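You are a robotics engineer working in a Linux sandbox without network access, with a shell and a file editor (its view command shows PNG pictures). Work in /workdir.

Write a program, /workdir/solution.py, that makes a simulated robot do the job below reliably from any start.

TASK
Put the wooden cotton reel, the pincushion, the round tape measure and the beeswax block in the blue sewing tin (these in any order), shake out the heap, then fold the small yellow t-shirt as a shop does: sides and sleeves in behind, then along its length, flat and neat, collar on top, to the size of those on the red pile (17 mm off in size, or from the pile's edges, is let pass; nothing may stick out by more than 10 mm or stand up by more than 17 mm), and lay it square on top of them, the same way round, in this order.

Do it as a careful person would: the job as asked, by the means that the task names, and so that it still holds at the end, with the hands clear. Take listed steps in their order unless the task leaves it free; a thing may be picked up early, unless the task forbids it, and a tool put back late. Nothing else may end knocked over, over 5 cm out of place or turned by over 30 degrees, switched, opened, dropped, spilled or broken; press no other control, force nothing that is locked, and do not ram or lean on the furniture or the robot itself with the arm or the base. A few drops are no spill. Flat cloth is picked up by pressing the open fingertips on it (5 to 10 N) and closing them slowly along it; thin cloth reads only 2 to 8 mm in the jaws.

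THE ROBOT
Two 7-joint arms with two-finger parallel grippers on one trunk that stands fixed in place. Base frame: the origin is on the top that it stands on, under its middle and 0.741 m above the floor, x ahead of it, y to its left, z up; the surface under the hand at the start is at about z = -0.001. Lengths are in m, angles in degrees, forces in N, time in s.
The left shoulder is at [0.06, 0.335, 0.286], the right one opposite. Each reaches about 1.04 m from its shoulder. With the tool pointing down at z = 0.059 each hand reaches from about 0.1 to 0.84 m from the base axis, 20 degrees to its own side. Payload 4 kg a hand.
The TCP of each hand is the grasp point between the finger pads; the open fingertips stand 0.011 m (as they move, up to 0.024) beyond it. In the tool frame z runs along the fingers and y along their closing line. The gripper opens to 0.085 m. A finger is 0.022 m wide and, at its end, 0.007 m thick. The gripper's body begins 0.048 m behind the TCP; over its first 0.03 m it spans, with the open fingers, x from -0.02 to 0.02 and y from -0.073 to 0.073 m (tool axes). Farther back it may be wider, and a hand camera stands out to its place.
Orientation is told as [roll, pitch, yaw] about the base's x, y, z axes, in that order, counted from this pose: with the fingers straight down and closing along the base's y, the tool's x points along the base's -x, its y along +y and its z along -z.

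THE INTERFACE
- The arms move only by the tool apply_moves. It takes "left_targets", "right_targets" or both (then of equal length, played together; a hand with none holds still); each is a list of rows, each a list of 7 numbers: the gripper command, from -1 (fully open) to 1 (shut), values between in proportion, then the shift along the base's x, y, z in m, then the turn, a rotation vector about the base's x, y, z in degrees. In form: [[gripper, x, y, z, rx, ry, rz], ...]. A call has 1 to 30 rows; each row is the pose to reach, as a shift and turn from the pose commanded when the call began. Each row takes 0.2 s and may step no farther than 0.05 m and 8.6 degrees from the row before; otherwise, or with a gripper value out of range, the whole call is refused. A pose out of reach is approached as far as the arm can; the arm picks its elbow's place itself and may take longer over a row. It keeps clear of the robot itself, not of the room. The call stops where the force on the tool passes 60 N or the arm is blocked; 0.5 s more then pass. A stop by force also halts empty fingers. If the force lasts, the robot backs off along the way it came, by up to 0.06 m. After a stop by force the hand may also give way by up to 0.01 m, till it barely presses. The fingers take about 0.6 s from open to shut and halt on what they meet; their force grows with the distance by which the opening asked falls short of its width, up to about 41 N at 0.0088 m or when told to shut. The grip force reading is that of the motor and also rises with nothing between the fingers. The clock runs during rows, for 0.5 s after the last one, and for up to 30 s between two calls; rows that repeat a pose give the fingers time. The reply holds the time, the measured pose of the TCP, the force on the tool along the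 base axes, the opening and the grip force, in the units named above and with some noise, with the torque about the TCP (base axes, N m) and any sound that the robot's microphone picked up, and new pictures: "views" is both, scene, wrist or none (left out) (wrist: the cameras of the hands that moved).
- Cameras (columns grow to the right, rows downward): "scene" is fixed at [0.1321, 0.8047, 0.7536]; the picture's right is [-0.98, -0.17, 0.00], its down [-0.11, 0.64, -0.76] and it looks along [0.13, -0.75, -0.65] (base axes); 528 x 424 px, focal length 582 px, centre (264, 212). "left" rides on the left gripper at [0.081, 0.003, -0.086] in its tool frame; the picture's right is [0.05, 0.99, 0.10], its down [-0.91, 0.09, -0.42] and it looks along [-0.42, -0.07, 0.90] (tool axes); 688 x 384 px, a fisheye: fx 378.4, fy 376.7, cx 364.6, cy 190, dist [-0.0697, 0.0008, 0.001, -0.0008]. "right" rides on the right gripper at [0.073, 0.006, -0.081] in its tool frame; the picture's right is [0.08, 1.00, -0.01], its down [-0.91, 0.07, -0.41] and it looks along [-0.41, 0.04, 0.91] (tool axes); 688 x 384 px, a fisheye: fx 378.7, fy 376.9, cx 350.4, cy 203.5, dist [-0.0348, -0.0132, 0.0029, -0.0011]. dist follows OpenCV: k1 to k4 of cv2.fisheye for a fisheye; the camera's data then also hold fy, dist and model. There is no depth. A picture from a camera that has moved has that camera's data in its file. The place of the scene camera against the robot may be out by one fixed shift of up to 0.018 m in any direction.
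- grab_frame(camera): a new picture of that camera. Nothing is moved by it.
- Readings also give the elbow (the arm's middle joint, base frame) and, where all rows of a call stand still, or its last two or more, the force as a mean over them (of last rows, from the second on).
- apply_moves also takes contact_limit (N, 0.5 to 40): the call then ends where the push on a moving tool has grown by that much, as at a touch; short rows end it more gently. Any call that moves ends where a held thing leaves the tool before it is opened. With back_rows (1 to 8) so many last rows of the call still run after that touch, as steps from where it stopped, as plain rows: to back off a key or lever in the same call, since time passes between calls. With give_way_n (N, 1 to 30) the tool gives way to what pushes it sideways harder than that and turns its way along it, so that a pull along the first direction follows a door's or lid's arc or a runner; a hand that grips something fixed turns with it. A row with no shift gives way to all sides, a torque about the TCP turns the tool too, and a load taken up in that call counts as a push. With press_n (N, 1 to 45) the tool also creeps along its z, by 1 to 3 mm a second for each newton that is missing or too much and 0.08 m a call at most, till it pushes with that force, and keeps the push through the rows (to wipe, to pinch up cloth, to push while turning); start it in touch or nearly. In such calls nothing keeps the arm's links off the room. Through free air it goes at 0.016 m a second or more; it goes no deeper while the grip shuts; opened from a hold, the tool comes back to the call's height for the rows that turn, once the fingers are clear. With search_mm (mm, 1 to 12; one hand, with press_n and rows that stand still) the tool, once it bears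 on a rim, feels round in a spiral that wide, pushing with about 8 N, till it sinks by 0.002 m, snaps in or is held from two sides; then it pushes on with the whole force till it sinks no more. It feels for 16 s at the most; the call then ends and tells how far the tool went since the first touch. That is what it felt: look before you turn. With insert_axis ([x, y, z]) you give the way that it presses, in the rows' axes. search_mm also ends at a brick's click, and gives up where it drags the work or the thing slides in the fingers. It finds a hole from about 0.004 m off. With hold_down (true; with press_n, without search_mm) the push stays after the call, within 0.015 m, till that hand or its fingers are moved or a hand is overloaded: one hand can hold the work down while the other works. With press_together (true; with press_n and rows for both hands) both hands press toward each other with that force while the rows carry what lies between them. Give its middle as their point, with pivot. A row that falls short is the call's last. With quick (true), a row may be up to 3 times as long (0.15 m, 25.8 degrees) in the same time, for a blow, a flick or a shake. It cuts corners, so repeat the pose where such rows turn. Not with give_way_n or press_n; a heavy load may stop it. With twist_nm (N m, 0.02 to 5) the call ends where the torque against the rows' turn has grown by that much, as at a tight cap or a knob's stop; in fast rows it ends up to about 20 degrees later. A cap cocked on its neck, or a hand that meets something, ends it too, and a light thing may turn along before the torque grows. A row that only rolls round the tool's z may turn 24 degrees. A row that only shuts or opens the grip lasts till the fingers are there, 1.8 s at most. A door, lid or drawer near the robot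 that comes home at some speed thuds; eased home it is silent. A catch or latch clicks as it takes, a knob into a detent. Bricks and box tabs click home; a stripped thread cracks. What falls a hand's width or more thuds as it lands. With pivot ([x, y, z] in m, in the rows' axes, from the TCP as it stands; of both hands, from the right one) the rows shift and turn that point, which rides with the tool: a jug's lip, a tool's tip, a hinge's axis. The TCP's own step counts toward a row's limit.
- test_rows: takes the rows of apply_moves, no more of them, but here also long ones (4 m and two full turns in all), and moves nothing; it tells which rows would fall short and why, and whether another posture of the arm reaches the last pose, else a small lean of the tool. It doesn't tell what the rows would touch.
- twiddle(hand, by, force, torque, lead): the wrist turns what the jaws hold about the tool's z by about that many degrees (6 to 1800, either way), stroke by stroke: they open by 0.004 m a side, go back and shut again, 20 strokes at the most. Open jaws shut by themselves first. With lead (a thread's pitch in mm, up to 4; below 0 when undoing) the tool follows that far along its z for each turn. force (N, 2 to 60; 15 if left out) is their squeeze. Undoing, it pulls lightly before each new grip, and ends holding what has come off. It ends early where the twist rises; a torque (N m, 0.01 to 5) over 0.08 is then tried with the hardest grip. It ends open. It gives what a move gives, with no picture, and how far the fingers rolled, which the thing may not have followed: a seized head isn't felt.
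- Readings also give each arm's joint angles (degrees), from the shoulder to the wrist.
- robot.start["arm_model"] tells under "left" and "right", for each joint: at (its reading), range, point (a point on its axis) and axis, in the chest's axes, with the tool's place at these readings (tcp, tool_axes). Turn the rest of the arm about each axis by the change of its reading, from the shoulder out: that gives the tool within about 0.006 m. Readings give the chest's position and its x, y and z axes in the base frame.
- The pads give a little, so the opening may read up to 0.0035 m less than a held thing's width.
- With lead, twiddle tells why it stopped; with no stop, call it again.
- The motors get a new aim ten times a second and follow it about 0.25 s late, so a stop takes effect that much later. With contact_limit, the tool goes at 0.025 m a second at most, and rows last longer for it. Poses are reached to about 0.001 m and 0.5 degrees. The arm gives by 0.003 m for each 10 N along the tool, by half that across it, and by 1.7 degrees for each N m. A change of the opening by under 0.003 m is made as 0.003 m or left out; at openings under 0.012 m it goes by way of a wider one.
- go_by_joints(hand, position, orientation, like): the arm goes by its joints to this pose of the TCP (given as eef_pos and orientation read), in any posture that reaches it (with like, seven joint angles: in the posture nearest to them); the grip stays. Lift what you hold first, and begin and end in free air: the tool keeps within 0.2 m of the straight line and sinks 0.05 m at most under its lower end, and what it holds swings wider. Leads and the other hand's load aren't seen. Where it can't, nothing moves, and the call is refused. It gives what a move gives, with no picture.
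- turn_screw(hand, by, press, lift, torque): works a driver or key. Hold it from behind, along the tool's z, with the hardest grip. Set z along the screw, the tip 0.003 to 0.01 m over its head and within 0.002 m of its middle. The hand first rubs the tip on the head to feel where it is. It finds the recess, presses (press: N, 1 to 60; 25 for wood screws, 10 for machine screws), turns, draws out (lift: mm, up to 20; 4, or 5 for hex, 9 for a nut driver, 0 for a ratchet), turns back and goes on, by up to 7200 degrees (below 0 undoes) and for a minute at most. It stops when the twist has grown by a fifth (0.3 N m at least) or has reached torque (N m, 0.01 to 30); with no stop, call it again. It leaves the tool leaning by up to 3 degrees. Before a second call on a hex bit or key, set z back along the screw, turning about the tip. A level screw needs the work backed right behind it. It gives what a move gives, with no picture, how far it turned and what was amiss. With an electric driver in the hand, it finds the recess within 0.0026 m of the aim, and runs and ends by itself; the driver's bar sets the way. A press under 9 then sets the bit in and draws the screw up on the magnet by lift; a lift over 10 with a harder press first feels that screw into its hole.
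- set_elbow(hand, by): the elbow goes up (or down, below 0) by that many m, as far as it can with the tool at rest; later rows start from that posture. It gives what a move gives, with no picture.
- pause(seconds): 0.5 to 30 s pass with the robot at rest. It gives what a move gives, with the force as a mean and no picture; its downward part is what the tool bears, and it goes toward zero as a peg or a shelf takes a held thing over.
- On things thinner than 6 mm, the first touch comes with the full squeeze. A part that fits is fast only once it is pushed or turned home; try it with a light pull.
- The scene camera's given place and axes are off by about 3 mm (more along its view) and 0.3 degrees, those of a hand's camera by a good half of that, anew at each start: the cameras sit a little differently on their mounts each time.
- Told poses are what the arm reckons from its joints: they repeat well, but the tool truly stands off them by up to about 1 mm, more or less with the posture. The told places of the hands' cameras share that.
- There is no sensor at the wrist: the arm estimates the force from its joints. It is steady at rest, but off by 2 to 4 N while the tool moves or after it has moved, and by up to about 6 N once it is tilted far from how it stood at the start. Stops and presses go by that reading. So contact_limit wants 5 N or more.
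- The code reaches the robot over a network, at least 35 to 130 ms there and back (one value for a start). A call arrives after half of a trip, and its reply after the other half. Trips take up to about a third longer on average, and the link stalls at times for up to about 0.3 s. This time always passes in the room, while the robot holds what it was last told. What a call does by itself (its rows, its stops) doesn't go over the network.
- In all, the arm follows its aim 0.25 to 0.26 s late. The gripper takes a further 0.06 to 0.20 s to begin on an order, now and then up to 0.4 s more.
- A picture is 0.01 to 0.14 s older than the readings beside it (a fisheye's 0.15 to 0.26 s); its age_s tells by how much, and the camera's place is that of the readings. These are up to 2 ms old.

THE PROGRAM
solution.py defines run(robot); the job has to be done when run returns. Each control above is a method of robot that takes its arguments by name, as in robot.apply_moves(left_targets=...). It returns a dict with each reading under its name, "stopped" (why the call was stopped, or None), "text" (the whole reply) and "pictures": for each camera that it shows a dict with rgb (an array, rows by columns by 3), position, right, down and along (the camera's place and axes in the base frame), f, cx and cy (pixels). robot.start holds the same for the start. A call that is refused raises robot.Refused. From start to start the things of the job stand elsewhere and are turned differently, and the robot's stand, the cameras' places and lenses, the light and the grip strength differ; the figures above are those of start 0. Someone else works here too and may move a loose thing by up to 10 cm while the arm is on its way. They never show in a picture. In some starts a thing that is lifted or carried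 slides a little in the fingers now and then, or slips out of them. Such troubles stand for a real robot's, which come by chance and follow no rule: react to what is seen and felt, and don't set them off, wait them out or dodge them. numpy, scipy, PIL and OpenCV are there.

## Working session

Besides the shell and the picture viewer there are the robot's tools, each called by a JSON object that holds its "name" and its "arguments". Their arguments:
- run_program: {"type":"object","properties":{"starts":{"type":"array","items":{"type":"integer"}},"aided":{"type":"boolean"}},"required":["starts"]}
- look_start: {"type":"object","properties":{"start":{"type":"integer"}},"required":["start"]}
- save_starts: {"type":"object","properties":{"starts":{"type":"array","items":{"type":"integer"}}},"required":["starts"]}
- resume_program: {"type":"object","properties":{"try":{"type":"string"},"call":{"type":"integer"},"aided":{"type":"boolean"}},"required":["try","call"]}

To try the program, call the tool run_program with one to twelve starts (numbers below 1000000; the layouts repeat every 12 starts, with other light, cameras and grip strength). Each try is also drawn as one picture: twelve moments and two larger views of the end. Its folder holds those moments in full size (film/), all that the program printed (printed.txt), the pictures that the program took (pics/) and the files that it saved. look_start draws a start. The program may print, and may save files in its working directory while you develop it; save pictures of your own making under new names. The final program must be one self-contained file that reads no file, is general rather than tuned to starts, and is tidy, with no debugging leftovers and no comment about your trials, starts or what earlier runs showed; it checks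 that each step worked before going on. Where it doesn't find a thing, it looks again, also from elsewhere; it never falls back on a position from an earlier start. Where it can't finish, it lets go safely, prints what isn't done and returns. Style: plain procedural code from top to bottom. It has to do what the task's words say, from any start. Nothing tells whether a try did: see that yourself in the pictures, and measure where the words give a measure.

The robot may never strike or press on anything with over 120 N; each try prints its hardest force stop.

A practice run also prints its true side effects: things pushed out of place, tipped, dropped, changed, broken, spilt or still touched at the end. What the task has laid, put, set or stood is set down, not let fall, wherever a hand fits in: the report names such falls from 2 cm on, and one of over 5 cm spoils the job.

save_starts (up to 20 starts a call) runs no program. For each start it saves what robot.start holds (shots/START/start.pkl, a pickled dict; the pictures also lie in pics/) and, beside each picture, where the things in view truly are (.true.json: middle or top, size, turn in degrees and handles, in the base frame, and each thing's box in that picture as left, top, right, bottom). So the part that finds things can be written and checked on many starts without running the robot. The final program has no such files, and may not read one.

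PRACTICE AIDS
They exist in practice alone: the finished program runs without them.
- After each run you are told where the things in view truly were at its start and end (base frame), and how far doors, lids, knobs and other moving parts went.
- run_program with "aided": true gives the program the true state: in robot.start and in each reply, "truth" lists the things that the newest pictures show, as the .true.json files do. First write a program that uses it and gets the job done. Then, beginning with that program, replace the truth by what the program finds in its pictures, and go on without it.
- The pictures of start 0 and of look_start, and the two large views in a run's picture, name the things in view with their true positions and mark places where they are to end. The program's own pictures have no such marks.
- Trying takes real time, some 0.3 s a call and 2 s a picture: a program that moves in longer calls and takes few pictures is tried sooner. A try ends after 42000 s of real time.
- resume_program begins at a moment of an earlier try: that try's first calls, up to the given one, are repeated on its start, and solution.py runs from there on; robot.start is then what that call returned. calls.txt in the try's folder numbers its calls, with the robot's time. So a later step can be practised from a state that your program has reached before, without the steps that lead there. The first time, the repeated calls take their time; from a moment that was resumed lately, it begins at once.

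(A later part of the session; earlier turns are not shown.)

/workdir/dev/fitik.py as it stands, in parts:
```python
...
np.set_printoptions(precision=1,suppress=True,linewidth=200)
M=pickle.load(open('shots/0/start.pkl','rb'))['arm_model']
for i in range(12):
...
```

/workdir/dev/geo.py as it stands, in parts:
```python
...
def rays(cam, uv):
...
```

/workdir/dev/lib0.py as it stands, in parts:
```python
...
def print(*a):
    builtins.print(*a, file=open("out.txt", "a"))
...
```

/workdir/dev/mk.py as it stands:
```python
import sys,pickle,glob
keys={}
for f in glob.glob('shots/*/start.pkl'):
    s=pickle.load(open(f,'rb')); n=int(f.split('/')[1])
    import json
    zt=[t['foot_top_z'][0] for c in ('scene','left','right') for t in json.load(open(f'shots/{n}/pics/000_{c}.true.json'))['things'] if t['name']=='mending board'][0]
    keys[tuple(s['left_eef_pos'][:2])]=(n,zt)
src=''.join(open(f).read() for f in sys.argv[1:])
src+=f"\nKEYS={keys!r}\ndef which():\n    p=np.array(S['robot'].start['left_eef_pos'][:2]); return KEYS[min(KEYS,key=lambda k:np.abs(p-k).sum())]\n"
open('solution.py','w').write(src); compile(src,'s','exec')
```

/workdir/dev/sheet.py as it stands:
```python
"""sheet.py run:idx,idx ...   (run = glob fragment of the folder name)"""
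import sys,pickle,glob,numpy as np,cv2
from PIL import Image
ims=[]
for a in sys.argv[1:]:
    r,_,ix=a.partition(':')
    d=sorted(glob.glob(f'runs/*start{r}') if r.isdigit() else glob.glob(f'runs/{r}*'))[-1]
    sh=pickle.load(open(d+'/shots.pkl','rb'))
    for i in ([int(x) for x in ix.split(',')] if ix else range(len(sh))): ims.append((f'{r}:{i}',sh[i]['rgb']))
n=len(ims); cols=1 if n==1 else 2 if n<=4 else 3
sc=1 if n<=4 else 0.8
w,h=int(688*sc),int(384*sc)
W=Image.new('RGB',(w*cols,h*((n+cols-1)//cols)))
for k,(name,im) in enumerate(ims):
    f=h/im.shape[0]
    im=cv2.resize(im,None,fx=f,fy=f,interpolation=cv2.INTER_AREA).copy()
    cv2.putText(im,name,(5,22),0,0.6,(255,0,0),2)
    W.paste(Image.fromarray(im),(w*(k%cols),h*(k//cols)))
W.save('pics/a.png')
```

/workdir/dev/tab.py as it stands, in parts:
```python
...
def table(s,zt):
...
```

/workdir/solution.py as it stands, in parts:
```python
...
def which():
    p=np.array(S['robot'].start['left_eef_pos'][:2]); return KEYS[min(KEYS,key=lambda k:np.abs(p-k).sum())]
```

```bash
cd /workdir && cat > dev/v.py <<'EOF'
import sys; sys.path.insert(0,'dev')
from geo import *
import pickle
np.set_printoptions(precision=3,suppress=True)
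C={i:pickle.load(open(f'shots/{i}/start.pkl','rb'))['pictures']['scene'] for i in (0,1,5,7,9)}
def aty0(c,uv):
    d=rays(c,uv); return c['position']-d*c['position'][1]/d[1]
for i,pts in {5:[(413,187),(500,5),(366,190),(472,185),(396,250),(370,222),(432,222)],7:[(331,336),(527,15),(300,315),(400,372)],0:[(449,165),(526,25)],1:[(461,268),(527,165)]}.items():
    print(i,[aty0(C[i],p) for p in pts])
EOF
python3 dev/v.py
cat > dev/a_motion.py <<'EOF'
import cv2
import numpy as np
from scipy.spatial.transform import Rotation

HANDS = ('left', 'right')
OTHER = {'left': 'right', 'right': 'left'}
UP = np.array([0.0, 0.0, 1.0])
WIDEST = 0.085                      # opening of the jaws
WRIST = 0.31                        # from the wrist joint to the TCP
UPPER_ARM, FOREARM = 0.421, 0.314
TABLE = (1.45, 0.80)                # along the back wall, and out from it
SHELF_DEPTH, SHELF_HEIGHT = 0.34, 0.785
BRACKET_HEIGHT = 0.655

st = {}                             # the robot, its newest readings and what has been found


class Failed(Exception):
    """A step could not be done."""


# ---------------------------------------------------------------- geometry

def unit(v):
    return np.asarray(v, float) / (np.linalg.norm(v) + 1e-12)


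def heading(degrees):
    a = np.radians(degrees)
    return np.array([np.cos(a), np.sin(a), 0.0])


def bearing(v):
    return float(np.degrees(np.arctan2(v[1], v[0])))


def wrap(degrees, period=360.0):
    return (degrees + period / 2) % period - period / 2


def at(point, height):
    """The place at this height above the table."""
    return np.array([point[0], point[1], st['table_z'] + height])


def turn(axis, degrees):
    x, y, z = axis
    s, c = np.sin(np.radians(degrees)), np.cos(np.radians(degrees))
    k = 1 - c
    return np.array([[c + x * x * k, x * y * k - z * s, x * z * k + y * s],
                     [x * y * k + z * s, c + y * y * k, y * z * k - x * s],
                     [x * z * k - y * s, y * z * k + x * s, c + z * z * k]])


def turn_between(first, second):
    return Rotation.from_matrix(second @ first.T).as_rotvec(degrees=True)


def tool(facing, lean=0.0, toward=0.0):
    """Tool axes: fingers down with the camera on the side `facing`, then leant to point `toward`."""
    upright = np.column_stack([heading(facing), heading(facing - 90), -UP])
    return turn(heading(toward - 90), lean) @ upright


def on_table(points):
    """Distances from the side wall and from the back wall."""
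    return (np.asarray(points)[..., :2] - st['corner']) @ st['table_axes'].T


# ---------------------------------------------------------------- the arms' model

def pose(hand):
    angles = Rotation.from_euler('xyz', st['now'][hand + '_orientation'], degrees=True)
    return np.array(st['now'][hand + '_eef_pos']), angles.as_matrix() @ tool(180)


def joints(hand):
    return np.array(st['now'][hand + '_joint angles'], float)


def shoulder(hand):
    return np.r_[st['arm'][hand]['point'][0, :2], st['arm'][hand]['point'][1, 2]]


def read_arms(start):
    st['arm'] = {}
    for hand in HANDS:
        arm = {key: np.array(value, float) for key, value in start['arm_model'][hand].items()}
        arm['axis'] /= np.linalg.norm(arm['axis'], axis=1, keepdims=True)
        arm['point'] += start['chest position']
        arm['tcp'] += start['chest position']
        st['arm'][hand] = arm


def kinematics(hand, q):
    """TCP, tool axes, and a point and the direction of each joint's axis."""
    arm = st['arm'][hand]
    rot, shift = np.eye(3), np.zeros(3)
    points, axes = np.empty((7, 3)), np.empty((7, 3))
    for i in range(7):
        points[i], axes[i] = rot @ arm['point'][i] + shift, rot @ arm['axis'][i]
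        rot = rot @ turn(arm['axis'][i], q[i] - arm['at'][i])
        shift = points[i] - rot @ arm['point'][i]
    return rot @ arm['tcp'] + shift, rot @ arm['tool_axes'].T, points, axes


def settle(hand, q, position, axes, free=np.ones(7), rounds=8):
    """Joint angles for a pose by the least change from q, as the arm finds them; None if out of reach."""
    for _ in range(rounds):
        tcp, now, points, directions = kinematics(hand, q)
        error = np.r_[position - tcp, 0.5 * np.cross(now.T, axes.T).sum(0)]
        if np.abs(error).max() < 0.0007:
            return q
        jacobian = np.vstack([np.cross(directions, tcp - points).T, directions.T]) * free
        change = np.degrees(jacobian.T @ np.linalg.solve(jacobian @ jacobian.T + 1e-5 * np.eye(6), error))
        q = q + change * min(1.0, 25 / np.abs(change).max())
    return None


def posture(hand, position, axes, twist=0.0):
    """Elbow-up joint angles for a pose, with the upper arm twisted as given; None if there are none."""
    wrist = position - WRIST * axes[:, 2] - shoulder(hand)
    span = np.linalg.norm(wrist)
    if not 0.25 < span < 0.728:
        return None
    spin = st['arm'][hand]['axis'][0, 2]
    lift = np.arccos((UPPER_ARM ** 2 + span ** 2 - FOREARM ** 2) / (2 * UPPER_ARM * span))
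    bend = np.arccos((span ** 2 - UPPER_ARM ** 2 - FOREARM ** 2) / (2 * UPPER_ARM * FOREARM))
    q = np.array([bearing(wrist) * spin, np.degrees(np.arccos(wrist[2] / span) - lift), 0, np.degrees(bend), 0, 0, 0])
    _, straight, _, directions = kinematics(hand, q)
    m = straight.T @ axes
    a, b, c = np.degrees([np.arctan2(m[1, 2], m[0, 2]), np.arccos(np.clip(m[2, 2], -1, 1)), np.arctan2(m[2, 1], -m[2, 0])])
    if abs(a) > 110:
        a, b, c = wrap(a + 180), -b, wrap(c + 180)
    q[4:] = np.array([a, b, c]) * np.sign((directions[4:] * straight.T[[2, 1, 2]]).sum(1))
    for part in np.linspace(0, twist, 1 + int(np.ceil(abs(twist) / 20))):
        q[2] = part
        q = settle(hand, q, position, axes, free=np.array([1, 1, 0, 1, 1, 1, 1]))
        if q is None:
            return None
    return wrap(q)


def joint_room(hand, q):
    limits = st['arm'][hand]['range']
    return min((q - limits[:, 0]).min(), (limits[:, 1] - q).min())


def arm_balls(hand, q, gap=0.05):
    """The arm as balls (x, y, z, radius): pedestal, upper arm, forearm, then the hand."""
    tcp, axes, points, _ = kinematics(hand, q)
    top = shoulder(hand)
    balls = [(*top[:2], z, 0.05) for z in (0.03, 0.09, 0.15, 0.21)] + [(*top, 0.068)]
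    balls += [(*(top + f * (points[3] - top)), r) for f, r in ((0.2, 0.058), (0.4, 0.05), (0.6, 0.05), (0.8, 0.055), (1, 0.062))]
    balls += [(*(points[3] + f * (points[5] - points[3])), r) for f, r in ((0.25, 0.054), (0.5, 0.046), (0.75, 0.045), (1, 0.052))]
    parts = [(0, 0, -0.25, 0.045), (0, 0, -0.2, 0.042), (0, 0, -0.15, 0.042), (0, 0, -0.105, 0.042),
             (0.055, 0.02, -0.16, 0.03), (0.055, -0.02, -0.16, 0.03), (0.083, 0, -0.093, 0.024), (-0.045, 0, -0.12, 0.02)]
    for side in (-1, 1):
        parts += [(0, side * (0.035 + 0.22 * gap), -0.066, 0.02), (0, side * (0.015 + gap / 2), -0.028, 0.016),
                  (0, side * (0.004 + gap / 2), 0.005, 0.011)]
    parts = np.array(parts)
    return np.vstack([balls, np.column_stack([tcp + parts[:, :3] @ axes.T, parts[:, 3]])])


def ball_gap(some, others):
    return (np.linalg.norm(some[:, None, :3] - others[None, :, :3], axis=2) - some[:, None, 3] - others[None, :, 3]).min()


MAST = np.array([(0, 0, 0.03, 0.055), (0.005, 0, 0.09, 0.04), (-0.05, 0, 0.105, 0.035), (-0.085, 0, 0.11, 0.035)]
                + [(-0.005 - 0.2 * z, 0, 0.11 + z, 0.02) for z in np.arange(0.03, 0.9, 0.03)])


def room_gap(balls):
    """The least distance of an arm from the walls, the shelf, the mast, the table and its own pedestal."""
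    moving = balls[5:]
    along, out = on_table(moving).T
    height, radius = moving[:, 2] - st['table_z'], moving[:, 3]
    shelf = np.hypot(np.maximum(out - SHELF_DEPTH, 0), np.maximum(SHELF_HEIGHT - height, 0))
    strut = BRACKET_HEIGHT + (SHELF_HEIGHT - BRACKET_HEIGHT) * out / 0.28
    bracket = np.hypot(np.minimum(np.abs(along - 0.015), np.abs(along - TABLE[0] + 0.015)),
                       np.maximum.reduce([0.9 * (strut - height), out - 0.28, 0 * out]))
    gaps = np.minimum.reduce([along, out, shelf, bracket]) - radius
    return min(gaps.min(), (height - radius)[:-6].min(), ball_gap(moving, MAST), ball_gap(balls[15:], balls[:7]))
EOF
cat > dev/chk.py <<'EOF'
exec(open('dev/a_motion.py').read())
import pickle
np.set_printoptions(precision=3,suppress=True,linewidth=150)
L=pickle.load(open('dev/layouts.pkl','rb'))
for lay,h,q in [(0,'right',[8.7,20,-42.4,64.3,1.5,111.8,131.1]),(0,'left',[42,11.9,69.2,76.3,-3.2,115.7,-152.5]),(8,'right',[75,-25,80,114,-27,57,81])]+[(l,h,pickle.load(open(f'runs/{d}/log.pkl','rb'))[k][3][h]) for l,h,d,k in [(8,'left','008_start32',-1),(8,'right','008_start20',-1),(8,'right','008_start8',-1),(7,'left','006_start7',0),(11,'left','006_start11',0),(9,'right','006_start9',1),(2,'right','006_start2',1)]]:
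    s=pickle.load(open(f'shots/{lay}/start.pkl','rb')); read_arms(s)
    a,B,u,v,T=L[lay]; st.update(corner=B,table_axes=np.array([u,v]),table_z=T['mending board']['foot_top_z'][0],now=s)
    b=arm_balls(h,np.array(q)); print(lay,h,round(room_gap(b),3),'elbow',on_table(b[9]),b[9,2].round(3),'wrist',on_table(b[13]),b[13,2].round(3))
for h in HANDS:
    p,R=pose(h); print(posture(h,p,R),joints(h))
import time;t=time.time()
for i in range(100): posture(h,p,R)
print(time.time()-t);t=time.time()
for i in range(100): room_gap(arm_balls(h,joints(h)))
print(time.time()-t)
EOF
python3 dev/chk.py
```

```text
5 [array([-0.01 ,  0.   ,  0.093]), array([-0.084,  0.   ,  0.407]), array([0.075, 0.   , 0.099]), array([-0.123,  0.   ,  0.082]), array([-0.003,  0.   , -0.059]), array([0.059, 0.   , 0.023]), array([-0.063,  0.   ,  0.003])]
7 [array([0.018, 0.   , 0.083]), array([-0.106,  0.   ,  0.61 ]), array([0.087, 0.   , 0.066]), array([-0.105,  0.   ,  0.135])]
0 [array([-0.029,  0.   ,  0.203]), array([-0.082,  0.   ,  0.439])]
1 [array([-0.019,  0.   ,  0.091]), array([-0.067,  0.   ,  0.332])]
0 right -0.009 elbow [0.102 0.569] 0.683 wrist [0.29  0.324] 0.741
0 left -0.013 elbow [0.695 0.524] 0.696 wrist [0.766 0.222] 0.745
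8 right -0.022 elbow [0.04  0.576] 0.67 wrist [0.139 0.292] 0.578
8 left -0.005 elbow [0.848 0.635] 0.693 wrist [0.856 0.323] 0.738
8 right -0.029 elbow [0.033 0.615] 0.665 wrist [0.291 0.449] 0.732
8 right -0.008 elbow [0.198 0.646] 0.702 wrist [0.34  0.406] 0.848
7 left -0.022 elbow [1.02  0.335] 0.706 wrist [0.735 0.209] 0.749
11 left -0.022 elbow [1.045 0.287] 0.701 wrist [0.746 0.204] 0.749
9 right -0.005 elbow [0.128 0.653] 0.705 wrist [0.185 0.345] 0.729
2 right -0.004 elbow [0.135 0.634] 0.706 wrist [0.235 0.337] 0.73
[ -26.73    23.843    0.      75.727    0.042   80.509 -153.376] [  -1.1   26.8   41.8   76.9  -17.5   82.9 -138.1]
[ 51.612  28.494   0.     78.217  -0.066  73.216 128.502] [ 52.   28.5   0.6  78.2  -0.3  73.3 128.7]
0.03849625587463379
0.018534183502197266
```

```bash
cd /workdir && sed -i 's/(0.005, 0, 0.09, 0.04), /(0.025, 0, 0.09, 0.038), /' dev/a_motion.py && cat >> dev/a_motion.py <<'EOF'


# ---------------------------------------------------------------- moving

def command(name, **arguments):
    st['now'] = getattr(st['robot'], name)(**arguments)
    return st['now']


def jaw(hand):
    return st['now'][hand + '_finger_gap']


def grip_value(gap):
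    return float(np.clip(1 - 2 * gap / WIDEST, -1, 1))


def in_rows(paths, begin, pace=0.045, swing=8.0):
    """Waypoints (position, axes, opening; None keeps one) cut into equally many rows for each hand."""
    last, rows = dict(begin), {hand: [] for hand in paths}
    for k in range(max(map(len, paths.values()))):
        goal = {}
        for hand, path in paths.items():
            given = (*path[min(k, len(path) - 1)], None, None)
            goal[hand] = [old if new is None else np.asarray(new, float) for old, new in zip(last[hand], given)]
        turns = {hand: turn_between(last[hand][1], goal[hand][1]) for hand in paths}
        count = int(np.ceil(max(max(np.linalg.norm(goal[hand][0] - last[hand][0]) / pace,
                                    np.linalg.norm(turns[hand]) / swing, 1) for hand in paths)))
        for hand in paths:
            (p, axes, gap), (to, _, to_gap) = last[hand], goal[hand]
            rows[hand] += [(p + f * (to - p), turn(unit(turns[hand]), f * np.linalg.norm(turns[hand])) @ axes, gap + f * (to_gap - gap))
                           for f in np.arange(1, count + 1) / count]
        last = goal
    return rows


def forecast(rows, angles):
    """The least clearance along the rows (below 0 if they can't be done) and the joint angles after them."""
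    angles = dict(angles)
    balls = {hand: arm_balls(hand, q) for hand, q in angles.items()}
    least = 1.0
    for k in range(len(next(iter(rows.values())))):
        for hand in rows:
            position, axes, gap = rows[hand][k]
            angles[hand] = settle(hand, angles[hand], position, axes)
            if angles[hand] is None or joint_room(hand, angles[hand]) < 1.5 or angles[hand][3] < 12:
                return -1.0, None
            balls[hand] = arm_balls(hand, angles[hand], gap)
            least = min(least, room_gap(balls[hand]))
        if len(balls) == 2:
            least = min(least, ball_gap(*balls.values()))
    return least, angles


def clearance(pace=0.045, **paths):
    """The least clearance if the hands went along these waypoints from where they are."""
    begin = {hand: (*pose(hand), st['gap'][hand]) for hand in paths}
    return forecast(in_rows(paths, begin, pace), {hand: joints(hand) for hand in HANDS})[0]


def move(pace=0.045, rest=0, options=None, **paths):
    """Move the hands along waypoints, at most `pace` metres a row, and stand still for `rest` rows."""
    options = options or {}
    begin = {hand: (*pose(hand), st['gap'][hand]) for hand in paths}
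    rows = in_rows(paths, begin, pace, 24.0 if options.get('quick') else 8.0)
    angles = {hand: joints(hand) for hand in HANDS}
    if forecast(rows, angles)[0] < min(-0.003, max(forecast({hand: [begin[hand]] for hand in paths}, angles)[0], -0.5) - 0.003):
        raise Failed('an arm has no room for its move')
    rows = {hand: [begin[hand]] + row + row[-1:] * rest for hand, row in rows.items()}
    for first in range(0, len(next(iter(rows.values()))) - 1, 30):
        targets = {}
        for hand, row in rows.items():
            origin, origin_axes, _ = row[first]
            part = row[first + 1:first + 31]
            targets[hand + '_targets'] = [[grip_value(gap), *(p - origin), *turn_between(origin_axes, axes)] for p, axes, gap in part]
            st['gap'][hand] = float(part[-1][2])
        if command('apply_moves', **targets, **options)['stopped']:
            return False
    return True


def joint_line_is_free(hand, first, second, other, floor):
    for f in np.linspace(0, 1, 3 + int(np.abs(second - first)[:6].max() / 5 + abs(second - first)[6] / 30))[1:-1]:
        balls = arm_balls(hand, first + f * (second - first), st['gap'][hand])
        if min(room_gap(balls), ball_gap(balls, other)) < floor[0] or (balls[13:, 2] - balls[13:, 3]).min() < floor[1]:
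            return False
    return True


def joint_route(hand, goal):
    """Postures that lead to the goal by straight lines in the joints; None if no way is found."""
    now = joints(hand)
    other = arm_balls(OTHER[hand], joints(OTHER[hand]), st['gap'][OTHER[hand]])
    ends = [arm_balls(hand, q, st['gap'][hand]) for q in (now, goal)]
    floor = (min(0.012, *(min(room_gap(b), ball_gap(b, other)) - 0.002 for b in ends)),
             min(st['table_z'] + 0.13, *((b[13:, 2] - b[13:, 3]).min() - 0.01 for b in ends)))
    if joint_line_is_free(hand, now, goal, other, floor):
        return [goal]
    chance = np.random.default_rng(0)
    for spread in np.linspace(8, 50, 250):
        via = now + chance.uniform(0.2, 0.8, 7) * (goal - now) + chance.normal(0, spread, 7) * [1, 0.6, 1, 0.6, 0.5, 0.6, 0.3]
        if (joint_room(hand, via) > 4 and room_gap(arm_balls(hand, via, st['gap'][hand])) > 0.012
                and joint_line_is_free(hand, now, via, other, floor) and joint_line_is_free(hand, via, goal, other, floor)):
            return [via, goal]
    return None


def go_to_posture(hand, goal):
    route = joint_route(hand, goal)
    if route is None:
        raise Failed('the %s arm finds no way' % hand)
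    while route:
        position, axes, _, _ = kinematics(hand, route[0])
        orientation = Rotation.from_matrix(axes @ tool(180).T).as_euler('xyz', degrees=True)
        try:
            command('go_by_joints', hand=hand, position=position.tolist(), orientation=orientation.tolist(), like=route[0].tolist())
        except st['robot'].Refused:
            if np.abs(route[0] - joints(hand)).max() < 15:
                raise Failed('the %s arm finds no way' % hand)
            route.insert(0, (route[0] + joints(hand)) / 2)
            continue
        if st['now']['stopped']:
            raise Failed('the %s arm was stopped on its way' % hand)
        route.pop(0)


def free_posture(hand, position, axes, gap=0.05, margin=0.008):
    for twist in (0, 25, -25, 50, -50):
        q = posture(hand, position, axes, twist)
        if q is None and twist == 0:
            return None
        if q is not None and joint_room(hand, q) > 3 and room_gap(arm_balls(hand, q, gap)) > margin:
            return q
    return None


def travel(hand, position, axes):
    """Take an empty hand through free air to a pose, in an elbow-up posture."""
    goal = free_posture(hand, np.asarray(position, float), axes, st['gap'][hand])
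    if goal is None:
        raise Failed('the %s hand does not reach' % hand)
    go_to_posture(hand, goal)
EOF
cat > dev/z_dev.py <<'EOF'


# ======== development harness
import builtins, pickle, time, traceback
DEV = dict(n=0, shots=[], log=[], t0=time.time())
def log(*a):
    with open('out.txt', 'a') as f: builtins.print(*a, file=f)
def command(name, **arguments):
    t = time.time(); t0 = st['now']['t']
    r = st['now'] = getattr(st['robot'], name)(**arguments)
    DEV['n'] += 1
    hands = [h for h in HANDS if h + '_targets' in arguments or arguments.get('hand') == h]
    s = f"[{DEV['n']}] {name[:5]} {time.time()-t:.0f}s t {r['t']} +{r['t']-t0:.1f}"
    for h in hands: s += f" | {h[0]} {r[h+'_eef_pos']} gap {r[h+'_finger_gap']} F {r[h+'_ft_force']} q {[round(x) for x in r[h+'_joint angles']]}"
    log(s)
    for l in r['text'].split('\n'):
        if l and not l.startswith(('t:', 'left_', 'right_', 'chest', 'left joints allow', 'right joints allow', 'truth', 'hardest', 'stops so')): log('    !!', l[:200])
    return r
def snap(*cams, tag=''):
    for c in cams:
        r = st['robot'].grab_frame(camera=c)
        DEV['n'] += 1
        DEV['shots'].append(dict(r['pictures'][c], cam=c, tag=tag, call=DEV['n'], truth=r.get('truth'), reading={k: v for k, v in st['now'].items() if k not in ('pictures', 'text', 'truth')}))
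        tr = [x for x in r.get('truth') or [] if 'yellow' in x['name']]
        if tr: DEV['shirt'] = tr[0]
        log(f"[{DEV['n']}] snap#{len(DEV['shots'])-1} {c} {tag}", *[f"top {x['top_z']} open {x['lies_open']} own {x['own_corners']} neck {x['neck']}" for x in tr[:1] if c == cams[-1]])
    return DEV['shots'][-1]
def dev_finish():
    pickle.dump(DEV['shots'], open('shots.pkl', 'wb'))
    pickle.dump({k: v for k, v in st.items() if k not in ('robot', 'now')}, open('st.pkl', 'wb'))
    log('real total', round(time.time() - DEV['t0']))
EOF
cat > dev/z_exp.py <<'EOF'
def run(robot):
    st.update(robot=robot, now=robot.start)
    st['gap'] = {h: (0.0 if jaw(h) < 0.02 else jaw(h)) for h in HANDS}
    read_arms(robot.start if 'arm_model' in robot.start else ARM0)
    try: main()
    except Exception: log(traceback.format_exc()); print(traceback.format_exc()[-400:])
    finally: dev_finish()
def layout8(zt):
    st.update(corner=np.array([0.57, -0.687]), table_axes=np.array([[0.2385, 0.9711], [-0.9711, 0.2385]]), table_z=zt)
def T(u, v, h): return at(st['corner'] + np.array([u, v]) @ st['table_axes'], h)
def pinch(force=7, gap=0.04, close=6, **spots):
    """spots: hand -> (tip point on the support, axes)"""
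    move(**{h: [(p + 0.07 * UP - a[:, 2] * 0.021, a, gap), (p + 0.011 * UP - a[:, 2] * 0.021,)] for h, (p, a) in spots.items()})
    g = grip_value(gap)
    rows = [[g, 0, 0, 0, 0, 0, 0]] * 4 + [[g + (1 - g) * k / close, 0, 0, 0, 0, 0, 0] for k in range(1, close + 1)]
    for h in spots: st['gap'][h] = 0.0
    return command('apply_moves', **{h + '_targets': rows for h in spots}, press_n=force)
EOF
cat >> dev/mk.py <<'EOF'
s=pickle.load(open('shots/0/start.pkl','rb'))
open('solution.py','a').write(f"ARM0={ {k:s[k] for k in ('arm_model','chest position')}!r}\n")
src=open('solution.py').read().replace("S['robot'].start['left_eef_pos']","st['robot'].start['left_eef_pos']"); open('solution.py','w').write(src)
EOF
cat > dev/fake.py <<'EOF'
"""kinematic dry run: fake.py start [run folder with shots.pkl for the truth]"""
import sys,pickle,os,json,numpy as np
from scipy.spatial.transform import Rotation
G={}
exec(compile(open('/workdir/solution.py').read(),'/workdir/solution.py','exec'),G)
class Robot:
    class Refused(Exception): pass
    def __init__(s,n,reading=None,truth=None):
        s.start=pickle.load(open(f'/workdir/shots/{n}/start.pkl','rb'))
        if reading: s.start.update(reading)
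        s.r=dict(s.start); s.truth=truth or json.load(open(f'/workdir/shots/{n}/pics/000_scene.true.json'))['things']
    def out(s,h,q,dt=0):
        p,R,_,_=G['kinematics'](h,q); s.r=dict(s.r); s.r.update({h+'_eef_pos':p.round(4).tolist(),h+'_orientation':Rotation.from_matrix(R@G['tool'](180).T).as_euler('xyz',degrees=True).tolist(),h+'_joint angles':list(q),'text':'','t':round(s.r['t']+dt,1)}); return s.r
    def go_by_joints(s,hand,position,orientation,like): return s.out(hand,np.array(like),4)
    def apply_moves(s,**kw):
        for h in G['HANDS']:
            if h+'_targets' in kw:
                q=np.array(s.r[h+'_joint angles']); p,R,_,_=G['kinematics'](h,q); n=len(kw[h+'_targets']); assert n<=30
                last=np.zeros(7); k=3 if kw.get('quick') else 1
                for row in kw[h+'_targets']:
                    assert np.linalg.norm(np.array(row[1:4])-last[1:4])<=0.05*k; last=np.array(row)
                    q=G['settle'](h,q,p+row[1:4],Rotation.from_rotvec(row[4:],degrees=True).as_matrix()@R)
                s.out(h,q); s.r[h+'_finger_gap']=round(max(0.003,(1-row[0])/2*0.085),4)
        s.r['t']=round(s.r['t']+0.2*n+0.7,1)
        return s.r
    def pause(s,seconds): return s.r
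    def grab_frame(s,camera): return dict(pictures=s.start['pictures'],truth=s.truth)
if __name__=='__main__':
    reading=truth=None
    if len(sys.argv)>2:
        sh=pickle.load(open(f'/workdir/runs/{sys.argv[2]}/shots.pkl','rb'))[int(sys.argv[3])]; reading,truth=sh['reading'],sh['truth']
    os.makedirs('/tmp/dry',exist_ok=True); os.chdir('/tmp/dry'); open('out.txt','w').close()
    G['DRY']=True
    G['run'](Robot(int(sys.argv[1]),reading,truth)); print(open('out.txt').read().splitlines()[-2][:150])
EOF
cat > dev/e.py <<'EOF'
A = -13.8
def push_board():
    travel('left', T(0.59, 0.40, 0.16), tool(A))
    move(left=[(T(0.59, 0.40, 0.0145),)])
    move(left=[(T(0.59, 0.235, 0.0145),)], pace=0.012)
    move(left=[(T(0.59, 0.26, 0.02),), (T(0.62, 0.40, 0.2),)])
def main():
    n, zt = which(); layout8(zt)
    travel('right', [0.40, -0.28, 0.3], tool(10))
    push_board()
    travel('left', [0.30, 0.08, 0.25], tool(-90))
    pinch(left=(at([0.285, 0.022], 0), tool(-90)))
    move(left=[([0.30, 0.04, 0.06],), ([0.33, 0.14, 0.10],)], right=[([0.3, -0.2, 0.25], tool(50)), ([0.10, -0.075, 0.2], tool(90))])
    pinch(right=(at([0.095, -0.078], 0), tool(90)))
    u0 = 0.585
    move(left=[([0.33, 0.14, 0.3],), (T(u0 + 0.235, 0.47, 0.46), tool(A, 10, -90))], right=[([0.2, -0.08, 0.3],), (T(u0 - 0.235, 0.47, 0.46), tool(A + 60, 25, -130))]) if False else None
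    move(left=[([0.33, 0.14, 0.3],), (T(u0 + 0.235, 0.37, 0.42), tool(A - 20, 25, A))], right=[([0.2, -0.08, 0.3],), (T(u0 - 0.18, 0.28, 0.42), tool(A + 20, 30, 25))], rest=2)
    snap('scene', 'left')
    if n == 8:
        move(left=[(T(u0 + 0.235, 0.44, 0.32), tool(A - 20)), (T(u0 + 0.235, 0.27, 0.035),)], right=[(T(u0 - 0.22, 0.37, 0.32), tool(A + 20)), (T(u0 - 0.22, 0.27, 0.035),)])
    else:
        move(left=[(T(0.70, 0.24, 0.40), tool(A - 20)), (T(0.62, 0.20, 0.33), tool(A+20)), (T(0.80, 0.14, 0.035), tool(A+40))], right=[(T(0.5, 0.5, 0.40), tool(A + 90)), (T(0.52, 0.62, 0.33), tool(A + 90)), (T(0.76, 0.60, 0.035),)])
    move(left=[(None, None, 0.04)], right=[(None, None, 0.04)])
    move(**{h: [(pose(h)[0] + 0.15 * UP,)] for h in HANDS})
    travel('right', T(0.36, 0.30, 0.38), tool(A + 50, 25, A + 50))
    travel('left', T(0.62, 0.44, 0.48), tool(A - 40, 25, A - 40))
    snap('scene', 'right', 'left')
EOF
python3 dev/mk.py dev/a_motion.py dev/z_dev.py dev/z_exp.py dev/e.py; python3 dev/fake.py 8;  python3 dev/fake.py 20
```

```text
[22] snap#4 left  top 0.111 open 0.21 own [[0.179, -0.104, 0.001], [0.174, -0.031, 0.001], [0.283, 0.022, 0.001], [0.098, -0.076, 0.001]] neck [0.205,
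)), (T(0.76, 0.60, 0.035),)])
    ~~~~^^^^^^^^^^^^^^^^^^^^^^^^^^^^^^^^^^^^^^^^^^^^^^^^^^^^^^^^^^^^^^^^^^^^^^^^^^^^^^^^^^^^^^^^^^^^^^^^^^^^^^^^^^^^^^^^^^^^^^^^^^^^^^^^^^^^^^^^^^^^^^^^^^^^^^^^^^^^^^^^^^^^^^^^^^^^^^^^^^^^^^^^^^^^^^^^^^^^^^^^^^^^^^^^^^^^^^^^^^^^
  File "/workdir/solution.py", line 251, in move
    raise Failed('an arm has no room for its move')
Failed: an arm has no room for its move
```

{"name": "run_program", "arguments": {"starts": [8], "aided": true}}

```text
start 8: the program ran to its end; ended at 63 s after 22 calls; force stops 0; side effects: notions board was pushed out of place; picture: runs/011_start8/film.png
truly, at the start (base frame, m): wooden cotton reel middle [0.518, -0.006, 0.032], turned -38.0 degrees; blue sewing tin inside top [0.421, -0.092, 0.015], turned 76.0 degrees; pincushion middle [0.519, 0.073, 0.031], turned 48.0 degrees; round tape measure middle [0.454, 0.085, 0.02], turned 134.0 degrees; beeswax block middle [0.406, 0.021, 0.021], turned -32.0 degrees; small yellow t-shirt middle [0.178, -0.023, 0.032], its own corners (two of the hem, then the upper outer ends) [[0.179, -0.104, 0.001], [0.174, -0.031, 0.001], [0.283, 0.022, 0.001], [0.098, -0.076, 0.001]], the middle of its top edge [0.205, 0.061, 0.006], 21% lying open; blue sewing tin middle [0.421, -0.092, 0.029], turned 76.0 degrees; mending board middle [0.451, -0.027, 0.006], turned -110.0 degrees; folded red t-shirt middle [0.273, 0.348, 0.031], turned -115.0 degrees; folded red t-shirt middle [0.271, 0.339, 0.01], turned -117.0 degrees; dark willow basket middle [0.268, -0.4, 0.038], turned -14.0 degrees
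truly, at the end (base frame, m): wooden cotton reel middle [0.657, -0.025, 0.032], turned -32.0 degrees; blue sewing tin inside top [0.57, -0.121, 0.015], turned 82.0 degrees; pincushion middle [0.65, 0.054, 0.031], turned 54.0 degrees; round tape measure middle [0.583, 0.059, 0.02], turned 140.0 degrees; beeswax block middle [0.543, -0.01, 0.021], turned -25.0 degrees; small yellow t-shirt middle [0.404, -0.041, 0.011], its own corners (two of the hem, then the upper outer ends) [[0.298, -0.16, 0.001], [0.318, 0.122, 0.002], [0.494, 0.162, 0.003], [0.408, -0.259, 0.004]], the middle of its top edge [0.379, -0.035, 0.009], 51% lying open; dark willow basket middle [0.267, -0.408, 0.038], turned -16.0 degrees; blue sewing tin middle [0.57, -0.121, 0.029], turned 82.0 degrees
```

```bash
cd /workdir; cat > dev/o.sh <<'EOF'
#!/bin/bash
# o.sh N [pattern]: logs of the newest N runs
for d in $(ls -d /workdir/runs/* | tail -$1); do echo == $(basename $d); sed 's/ q \[[^]]*\]//g; s/, /,/g; s/0\././g' $d/out.txt | grep -E "${2:-.}" | cut -c1-260; done
EOF
chmod +x dev/o.sh; dev/o.sh 1 '!!|own|total|Error|Failed'; python3 dev/sheet.py 8:0,2,3,4
```

```text
== 011_start8
[14] snap#1 left  top .417 open .18 own [[.417,-.164,.086],[.434,.133,.099],[.42,.193,.391],[.415,-.22,.398]] neck [.386,-.009,.307]
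[22] snap#4 left  top .037 open .51 own [[.298,-.16,.001],[.318,.122,.002],[.494,.162,.003],[.408,-.259,.004]] neck [.379,-.035,.009]
real total 254
```

View /workdir/pics/a.png

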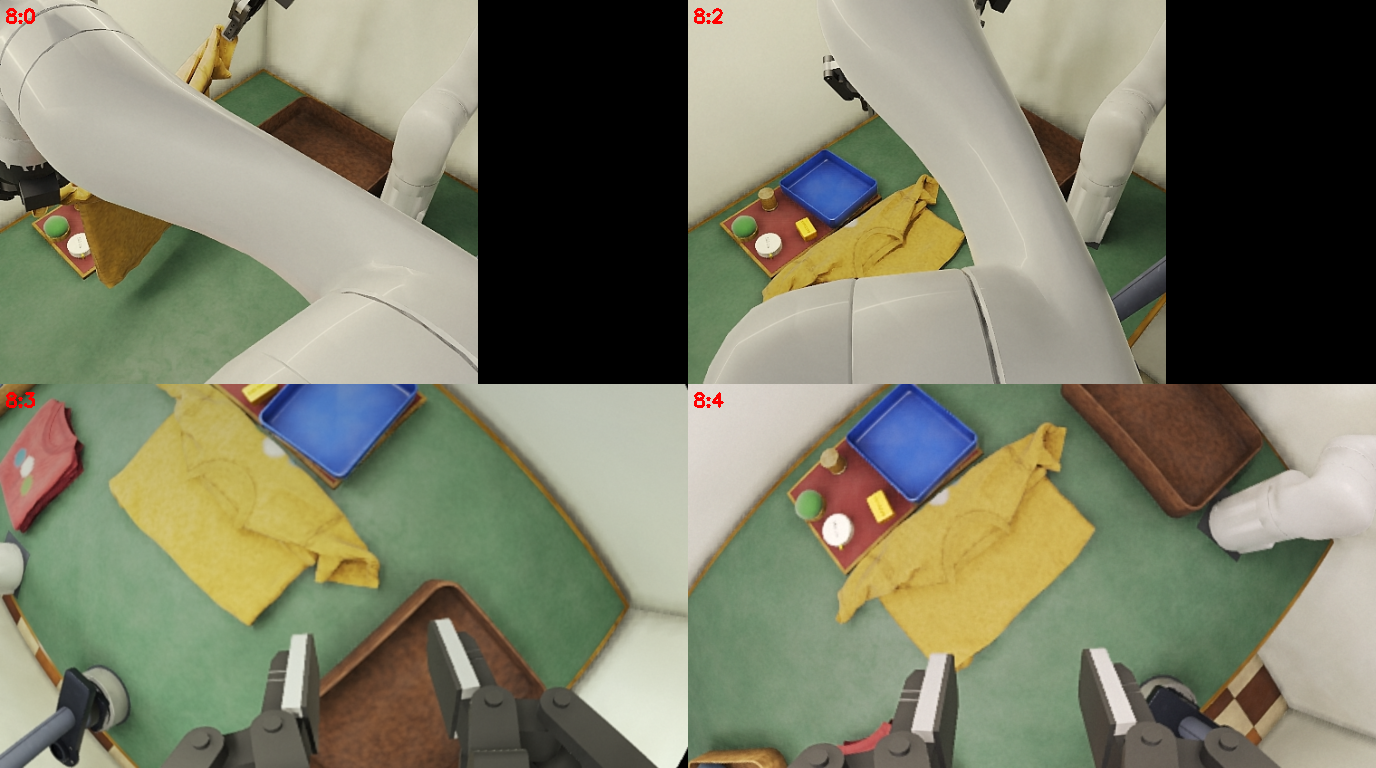

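```bash
cd /workdir && cat > dev/e.py <<'EOF'
A = -13.8
def main():
    layout8(0.0)
    travel('right', [0.30, -0.16, 0.15], tool(A + 15))
    travel('left', [0.32, 0.12, 0.15], tool(A + 10))
    snap('right', 'left')
    c = DEV['shirt']['own_corners']
    pinch(left=(at(c[1], 0), tool(A + 10)), right=(at(c[0], 0), tool(A + 15)))
    snap('right', 'left')
    u0 = 0.55; w = 0.135
    def both(v, h, lean): return dict(left=(T(u0 + w, v, h), tool(A, lean, A)), right=(T(u0 - w, v, h), tool(A, lean, A)))
    def path(*ws): return {h: [x[h] for x in ws] for h in HANDS}
    move(**path(both(0.36, 0.3, 10), both(0.30, 0.50, 35)), rest=2)
    snap('scene')
    move(**path(both(0.26, 0.45, 35), both(0.27, 0.38, 25), both(0.45, 0.22, -5), both(0.63, 0.034, -25)))
    move(left=[(None, None, 0.04)], right=[(None, None, 0.04)])
    move(**{h: [(pose(h)[0] + 0.12 * UP,)] for h in HANDS})
    travel('right', T(0.34, 0.36, 0.40), tool(A + 90, 15, A + 90))
    travel('left', T(0.58, 0.50, 0.50), tool(A, 5, A))
    snap('scene', 'right', 'left')
EOF
python3 dev/mk.py dev/a_motion.py dev/z_dev.py dev/z_exp.py dev/e.py; python3 dev/fake.py 8 011_start8 4
```

```text
le "/workdir/solution.py", line 388, in main
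    move(**path(both(0.26, 0.45, 35), both(0.27, 0.38, 25), both(0.45, 0.22, -5), both(0.63, 0.034, -25)))
    ~~~~^^^^^^^^^^^^^^^^^^^^^^^^^^^^^^^^^^^^^^^^^^^^^^^^^^^^^^^^^^^^^^^^^^^^^^^^^^^^^^^^^^^^^^^^^^^^^^^^^^
  File "/workdir/solution.py", line 251, in move
    raise Failed('an arm has no room for its move')
Failed: an arm has no room for its move
```

```bash
cd /workdir && cat >> dev/z_dev.py <<'EOF'
_move = move
def move(pace=0.045, rest=0, options=None, **paths):
    try: return _move(pace, rest, options, **paths)
    except Failed:
        rows = in_rows(paths, {h: (*pose(h), st['gap'][h]) for h in paths}, pace); q = {h: joints(h) for h in HANDS}
        for k in range(len(next(iter(rows.values())))):
            s = f'  why row {k}'; bad = False
            for h in rows:
                n = settle(h, q[h], *rows[h][k][:2])
                if n is None: s += f' {h} unreachable'; bad = True; continue
                q[h] = n; g = room_gap(arm_balls(h, n, rows[h][k][2])); bad |= g < -0.003 or joint_room(h, n) < 1.5 or n[3] < 12
                s += f' {h} {rows[h][k][0].round(3)} {n.round()} room {g:.3f}'
            g = ball_gap(*[arm_balls(h, q[h]) for h in HANDS])
            if bad or g < -0.003: log(s, 'arms', round(g, 3)); break
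        raise
EOF
sed -i 's/; print(traceback.format_exc()\[-400:\])//' dev/z_exp.py; python3 dev/mk.py dev/a_motion.py dev/z_dev.py dev/z_exp.py dev/e.py; python3 dev/fake.py 8 011_start8 4; grep why /tmp/dry/out.txt
```

```text
  why row 13 left [0.18  0.114 0.096] [ 43.  25.  -6. 128. -11.  43. -26.] room 0.134 right [ 0.115 -0.148  0.096] [ 46.  17.   0. 145. -32.  31. -31.] room 0.088 arms 0.138
```

```bash
cd /workdir && sed -i 's/u0 = 0.55; w/u0 = 0.575; w/; s/right=(T(u0 - w, v, h), tool(A, lean, A)))/right=(T(u0 - w, v, h), tool(A, lean, A + (20 if lean < 0 else 0))))/' dev/e.py; python3 dev/mk.py dev/a_motion.py dev/z_dev.py dev/z_exp.py dev/e.py; python3 dev/fake.py 8 011_start8 4; grep why /tmp/dry/out.txt
```

```text
[18] snap#7 left  top 0.037 open 0.51 own [[0.298, -0.16, 0.001], [0.318, 0.122, 0.002], [0.494, 0.162, 0.003], [0.408, -0.259, 0.004]] neck [0.379, -
```

{"name": "resume_program", "arguments": {"try": "011_start8", "call": 22, "aided": true}}

```text
start 8: the program ran to its end; ended at 103 s after 18 calls; force stops 0; side effects: notions board was pushed out of place; mended tee is still touched; picture: runs/012_start8/film.png
truly, at the start (base frame, m): wooden cotton reel middle [0.518, -0.006, 0.032], turned -38.0 degrees; blue sewing tin inside top [0.421, -0.092, 0.015], turned 76.0 degrees; pincushion middle [0.519, 0.073, 0.031], turned 48.0 degrees; round tape measure middle [0.454, 0.085, 0.02], turned 134.0 degrees; beeswax block middle [0.406, 0.021, 0.021], turned -32.0 degrees; small yellow t-shirt middle [0.178, -0.023, 0.032], its own corners (two of the hem, then the upper outer ends) [[0.179, -0.104, 0.001], [0.174, -0.031, 0.001], [0.283, 0.022, 0.001], [0.098, -0.076, 0.001]], the middle of its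 top edge [0.205, 0.061, 0.006], 21% lying open; blue sewing tin middle [0.421, -0.092, 0.029], turned 76.0 degrees; mending board middle [0.451, -0.027, 0.006], turned -110.0 degrees; folded red t-shirt middle [0.273, 0.348, 0.031], turned -115.0 degrees; folded red t-shirt middle [0.271, 0.339, 0.01], turned -117.0 degrees; dark willow basket middle [0.268, -0.4, 0.038], turned -14.0 degrees
truly, at the end (base frame, m): wooden cotton reel middle [0.657, -0.025, 0.032], turned -32.0 degrees; blue sewing tin inside top [0.57, -0.121, 0.015], turned 82.0 degrees; pincushion middle [0.65, 0.054, 0.031], turned 54.0 degrees; round tape measure middle [0.583, 0.059, 0.02], turned 140.0 degrees; beeswax block middle [0.543, -0.01, 0.021], turned -25.0 degrees; small yellow t-shirt middle [0.234, -0.033, 0.006], its own corners (two of the hem, then the upper outer ends) [[0.049, -0.115, 0.001], [0.119, 0.156, 0.003], [0.396, 0.12, 0.001], [0.241, -0.185, 0.009]], the middle of its top edge [0.414, -0.11, 0.002], 85% lying open; dark willow basket middle [0.267, -0.408, 0.038], turned -16.0 degrees
```

```bash
cd /workdir; dev/o.sh 1 '!!|own|total|Error|Failed'; python3 dev/sheet.py 012:1,3,4,5,6,7
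```

```text
== 012_start8
[4] snap#1 left  top .037 open .51 own [[.298,-.16,.001],[.318,.122,.002],[.494,.162,.003],[.408,-.259,.004]] neck [.379,-.035,.009]
[8] snap#3 left  top .036 open .49 own [[.301,-.16,.001],[.326,.119,.005],[.494,.162,.003],[.408,-.259,.004]] neck [.378,-.036,.009]
[10] snap#4 scene  top .5 open .17 own [[.4,-.196,.475],[.466,.073,.481],[.472,.105,.206],[.371,-.205,.27]] neck [.435,-.096,.166]
[18] snap#7 left  top .028 open .85 own [[.049,-.115,.001],[.119,.156,.003],[.396,.12,.001],[.241,-.185,.009]] neck [.414,-.11,.002]
real total 571Traceback (most recent call last):
  File "/workdir/dev/sheet.py", line 7, in <module>
    d=sorted(glob.glob(f'runs/*start{r}') if r.isdigit() else glob.glob(f'runs/{r}*'))[-1]
      ~~~~~~~~~~~~~~~~~~~~~~~~~~~~~~~~~~~~~~~~~~~~~~~~~~~~~~~~~~~~~~~~~~~~~~~~~~~~~~~~^^^^
IndexError: list index out of range
```

View /workdir/pics/a.png

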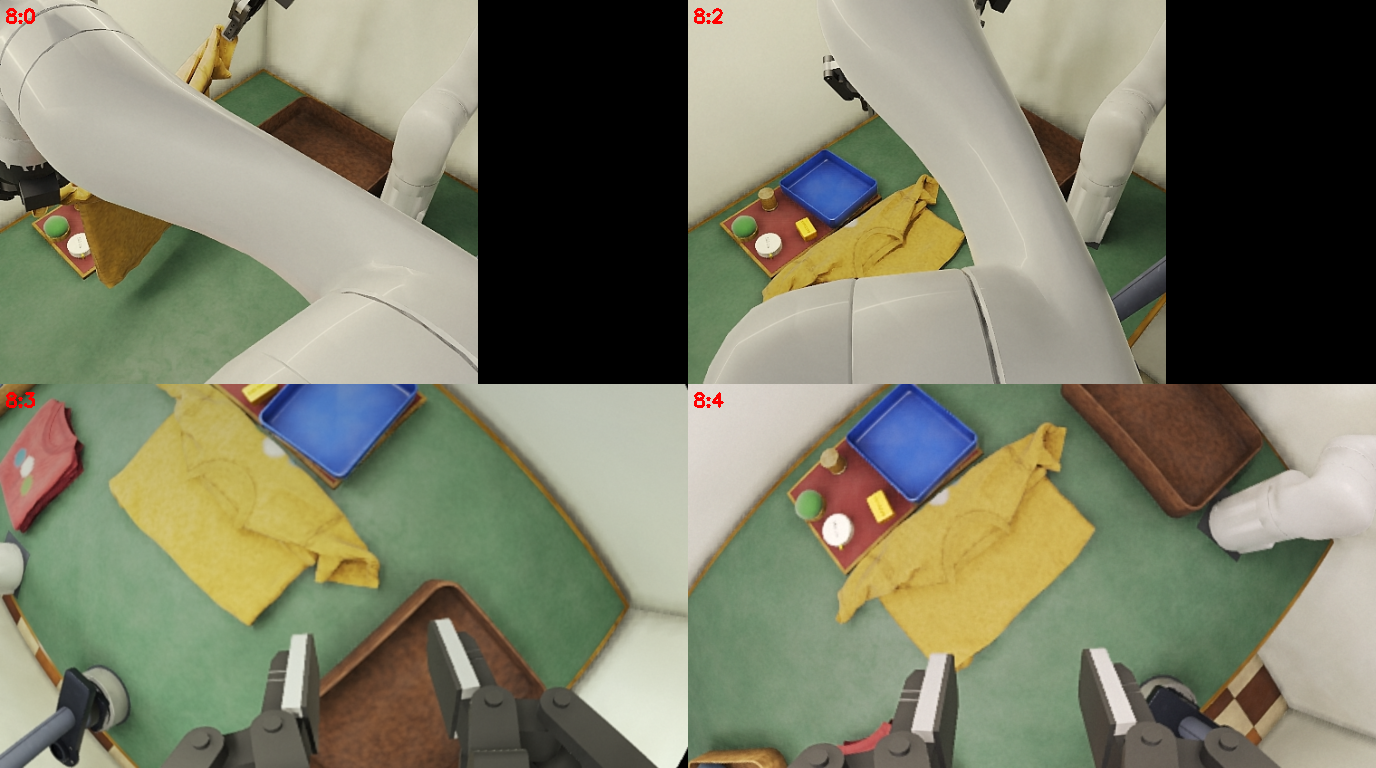

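```bash
cd /workdir; sed -i "s/if r.isdigit() else/if r.isdigit() and (r=='0' or r[0]!='0') else/" dev/sheet.py; python3 dev/sheet.py 012:1,3,4,5,6,7; dev/o.sh 1 'apply|go_by'
```

```text
== 012_start8
[1] go_by 3s t 67.9 +4.8 | r [.3003,-.16,.1495] gap .0395 F [.0,2.1,1.6]
[2] go_by 2s t 7.5 +2.6 | l [.3203,.1203,.15] gap .0403 F [.3,-.4,1.1]
[5] apply 4s t 72.2 +1.7 | l [.3175,.1221,.0314] gap .0403 F [.0,-.7,1.3] | r [.2974,-.1599,.0318] gap .0395 F [-.2,1.3,.5]
[6] apply 105s t 8.7 +8.5 | l [.3189,.1188,.029] gap .0075 F [1.4,-3.8,7.1] | r [.2984,-.1576,.0282] gap .0057 F [-.9,4.4,7.0]
[9] apply 34s t 84.3 +3.6 | l [.4463,.077,.4974] gap .0065 F [-.8,1.4,-1.2] | r [.3828,-.1905,.4971] gap .0052 F [-1.6,2.3,-.4]
[11] apply 35s t 88.4 +4.1 | l [.1277,.1525,.0341] gap .0065 F [1.2,-1.5,1.9] | r [.0628,-.1095,.0338] gap .0052 F [-.1,3.6,-.2]
[12] apply 7s t 89.6 +1.2 | l [.1278,.1524,.0341] gap .0403 F [1.5,-.3,1.5] | r [.0628,-.1098,.0338] gap .04 F [-1.1,2.3,.1]
[13] apply 5s t 9.8 +1.2 | l [.1284,.1526,.1544] gap .0403 F [1.6,1.1,-.2] | r [.0629,-.1101,.1543] gap .04 F [.3,2.0,-.7]
[14] go_by 30s t 98.6 +7.8 | r [.3018,-.2706,.3996] gap .04 F [-1.2,1.3,.1]
[15] go_by 15s t 102.4 +3.8 | l [.2227,-.0041,.5002] gap .0403 F [.8,1.5,-1.1]
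```

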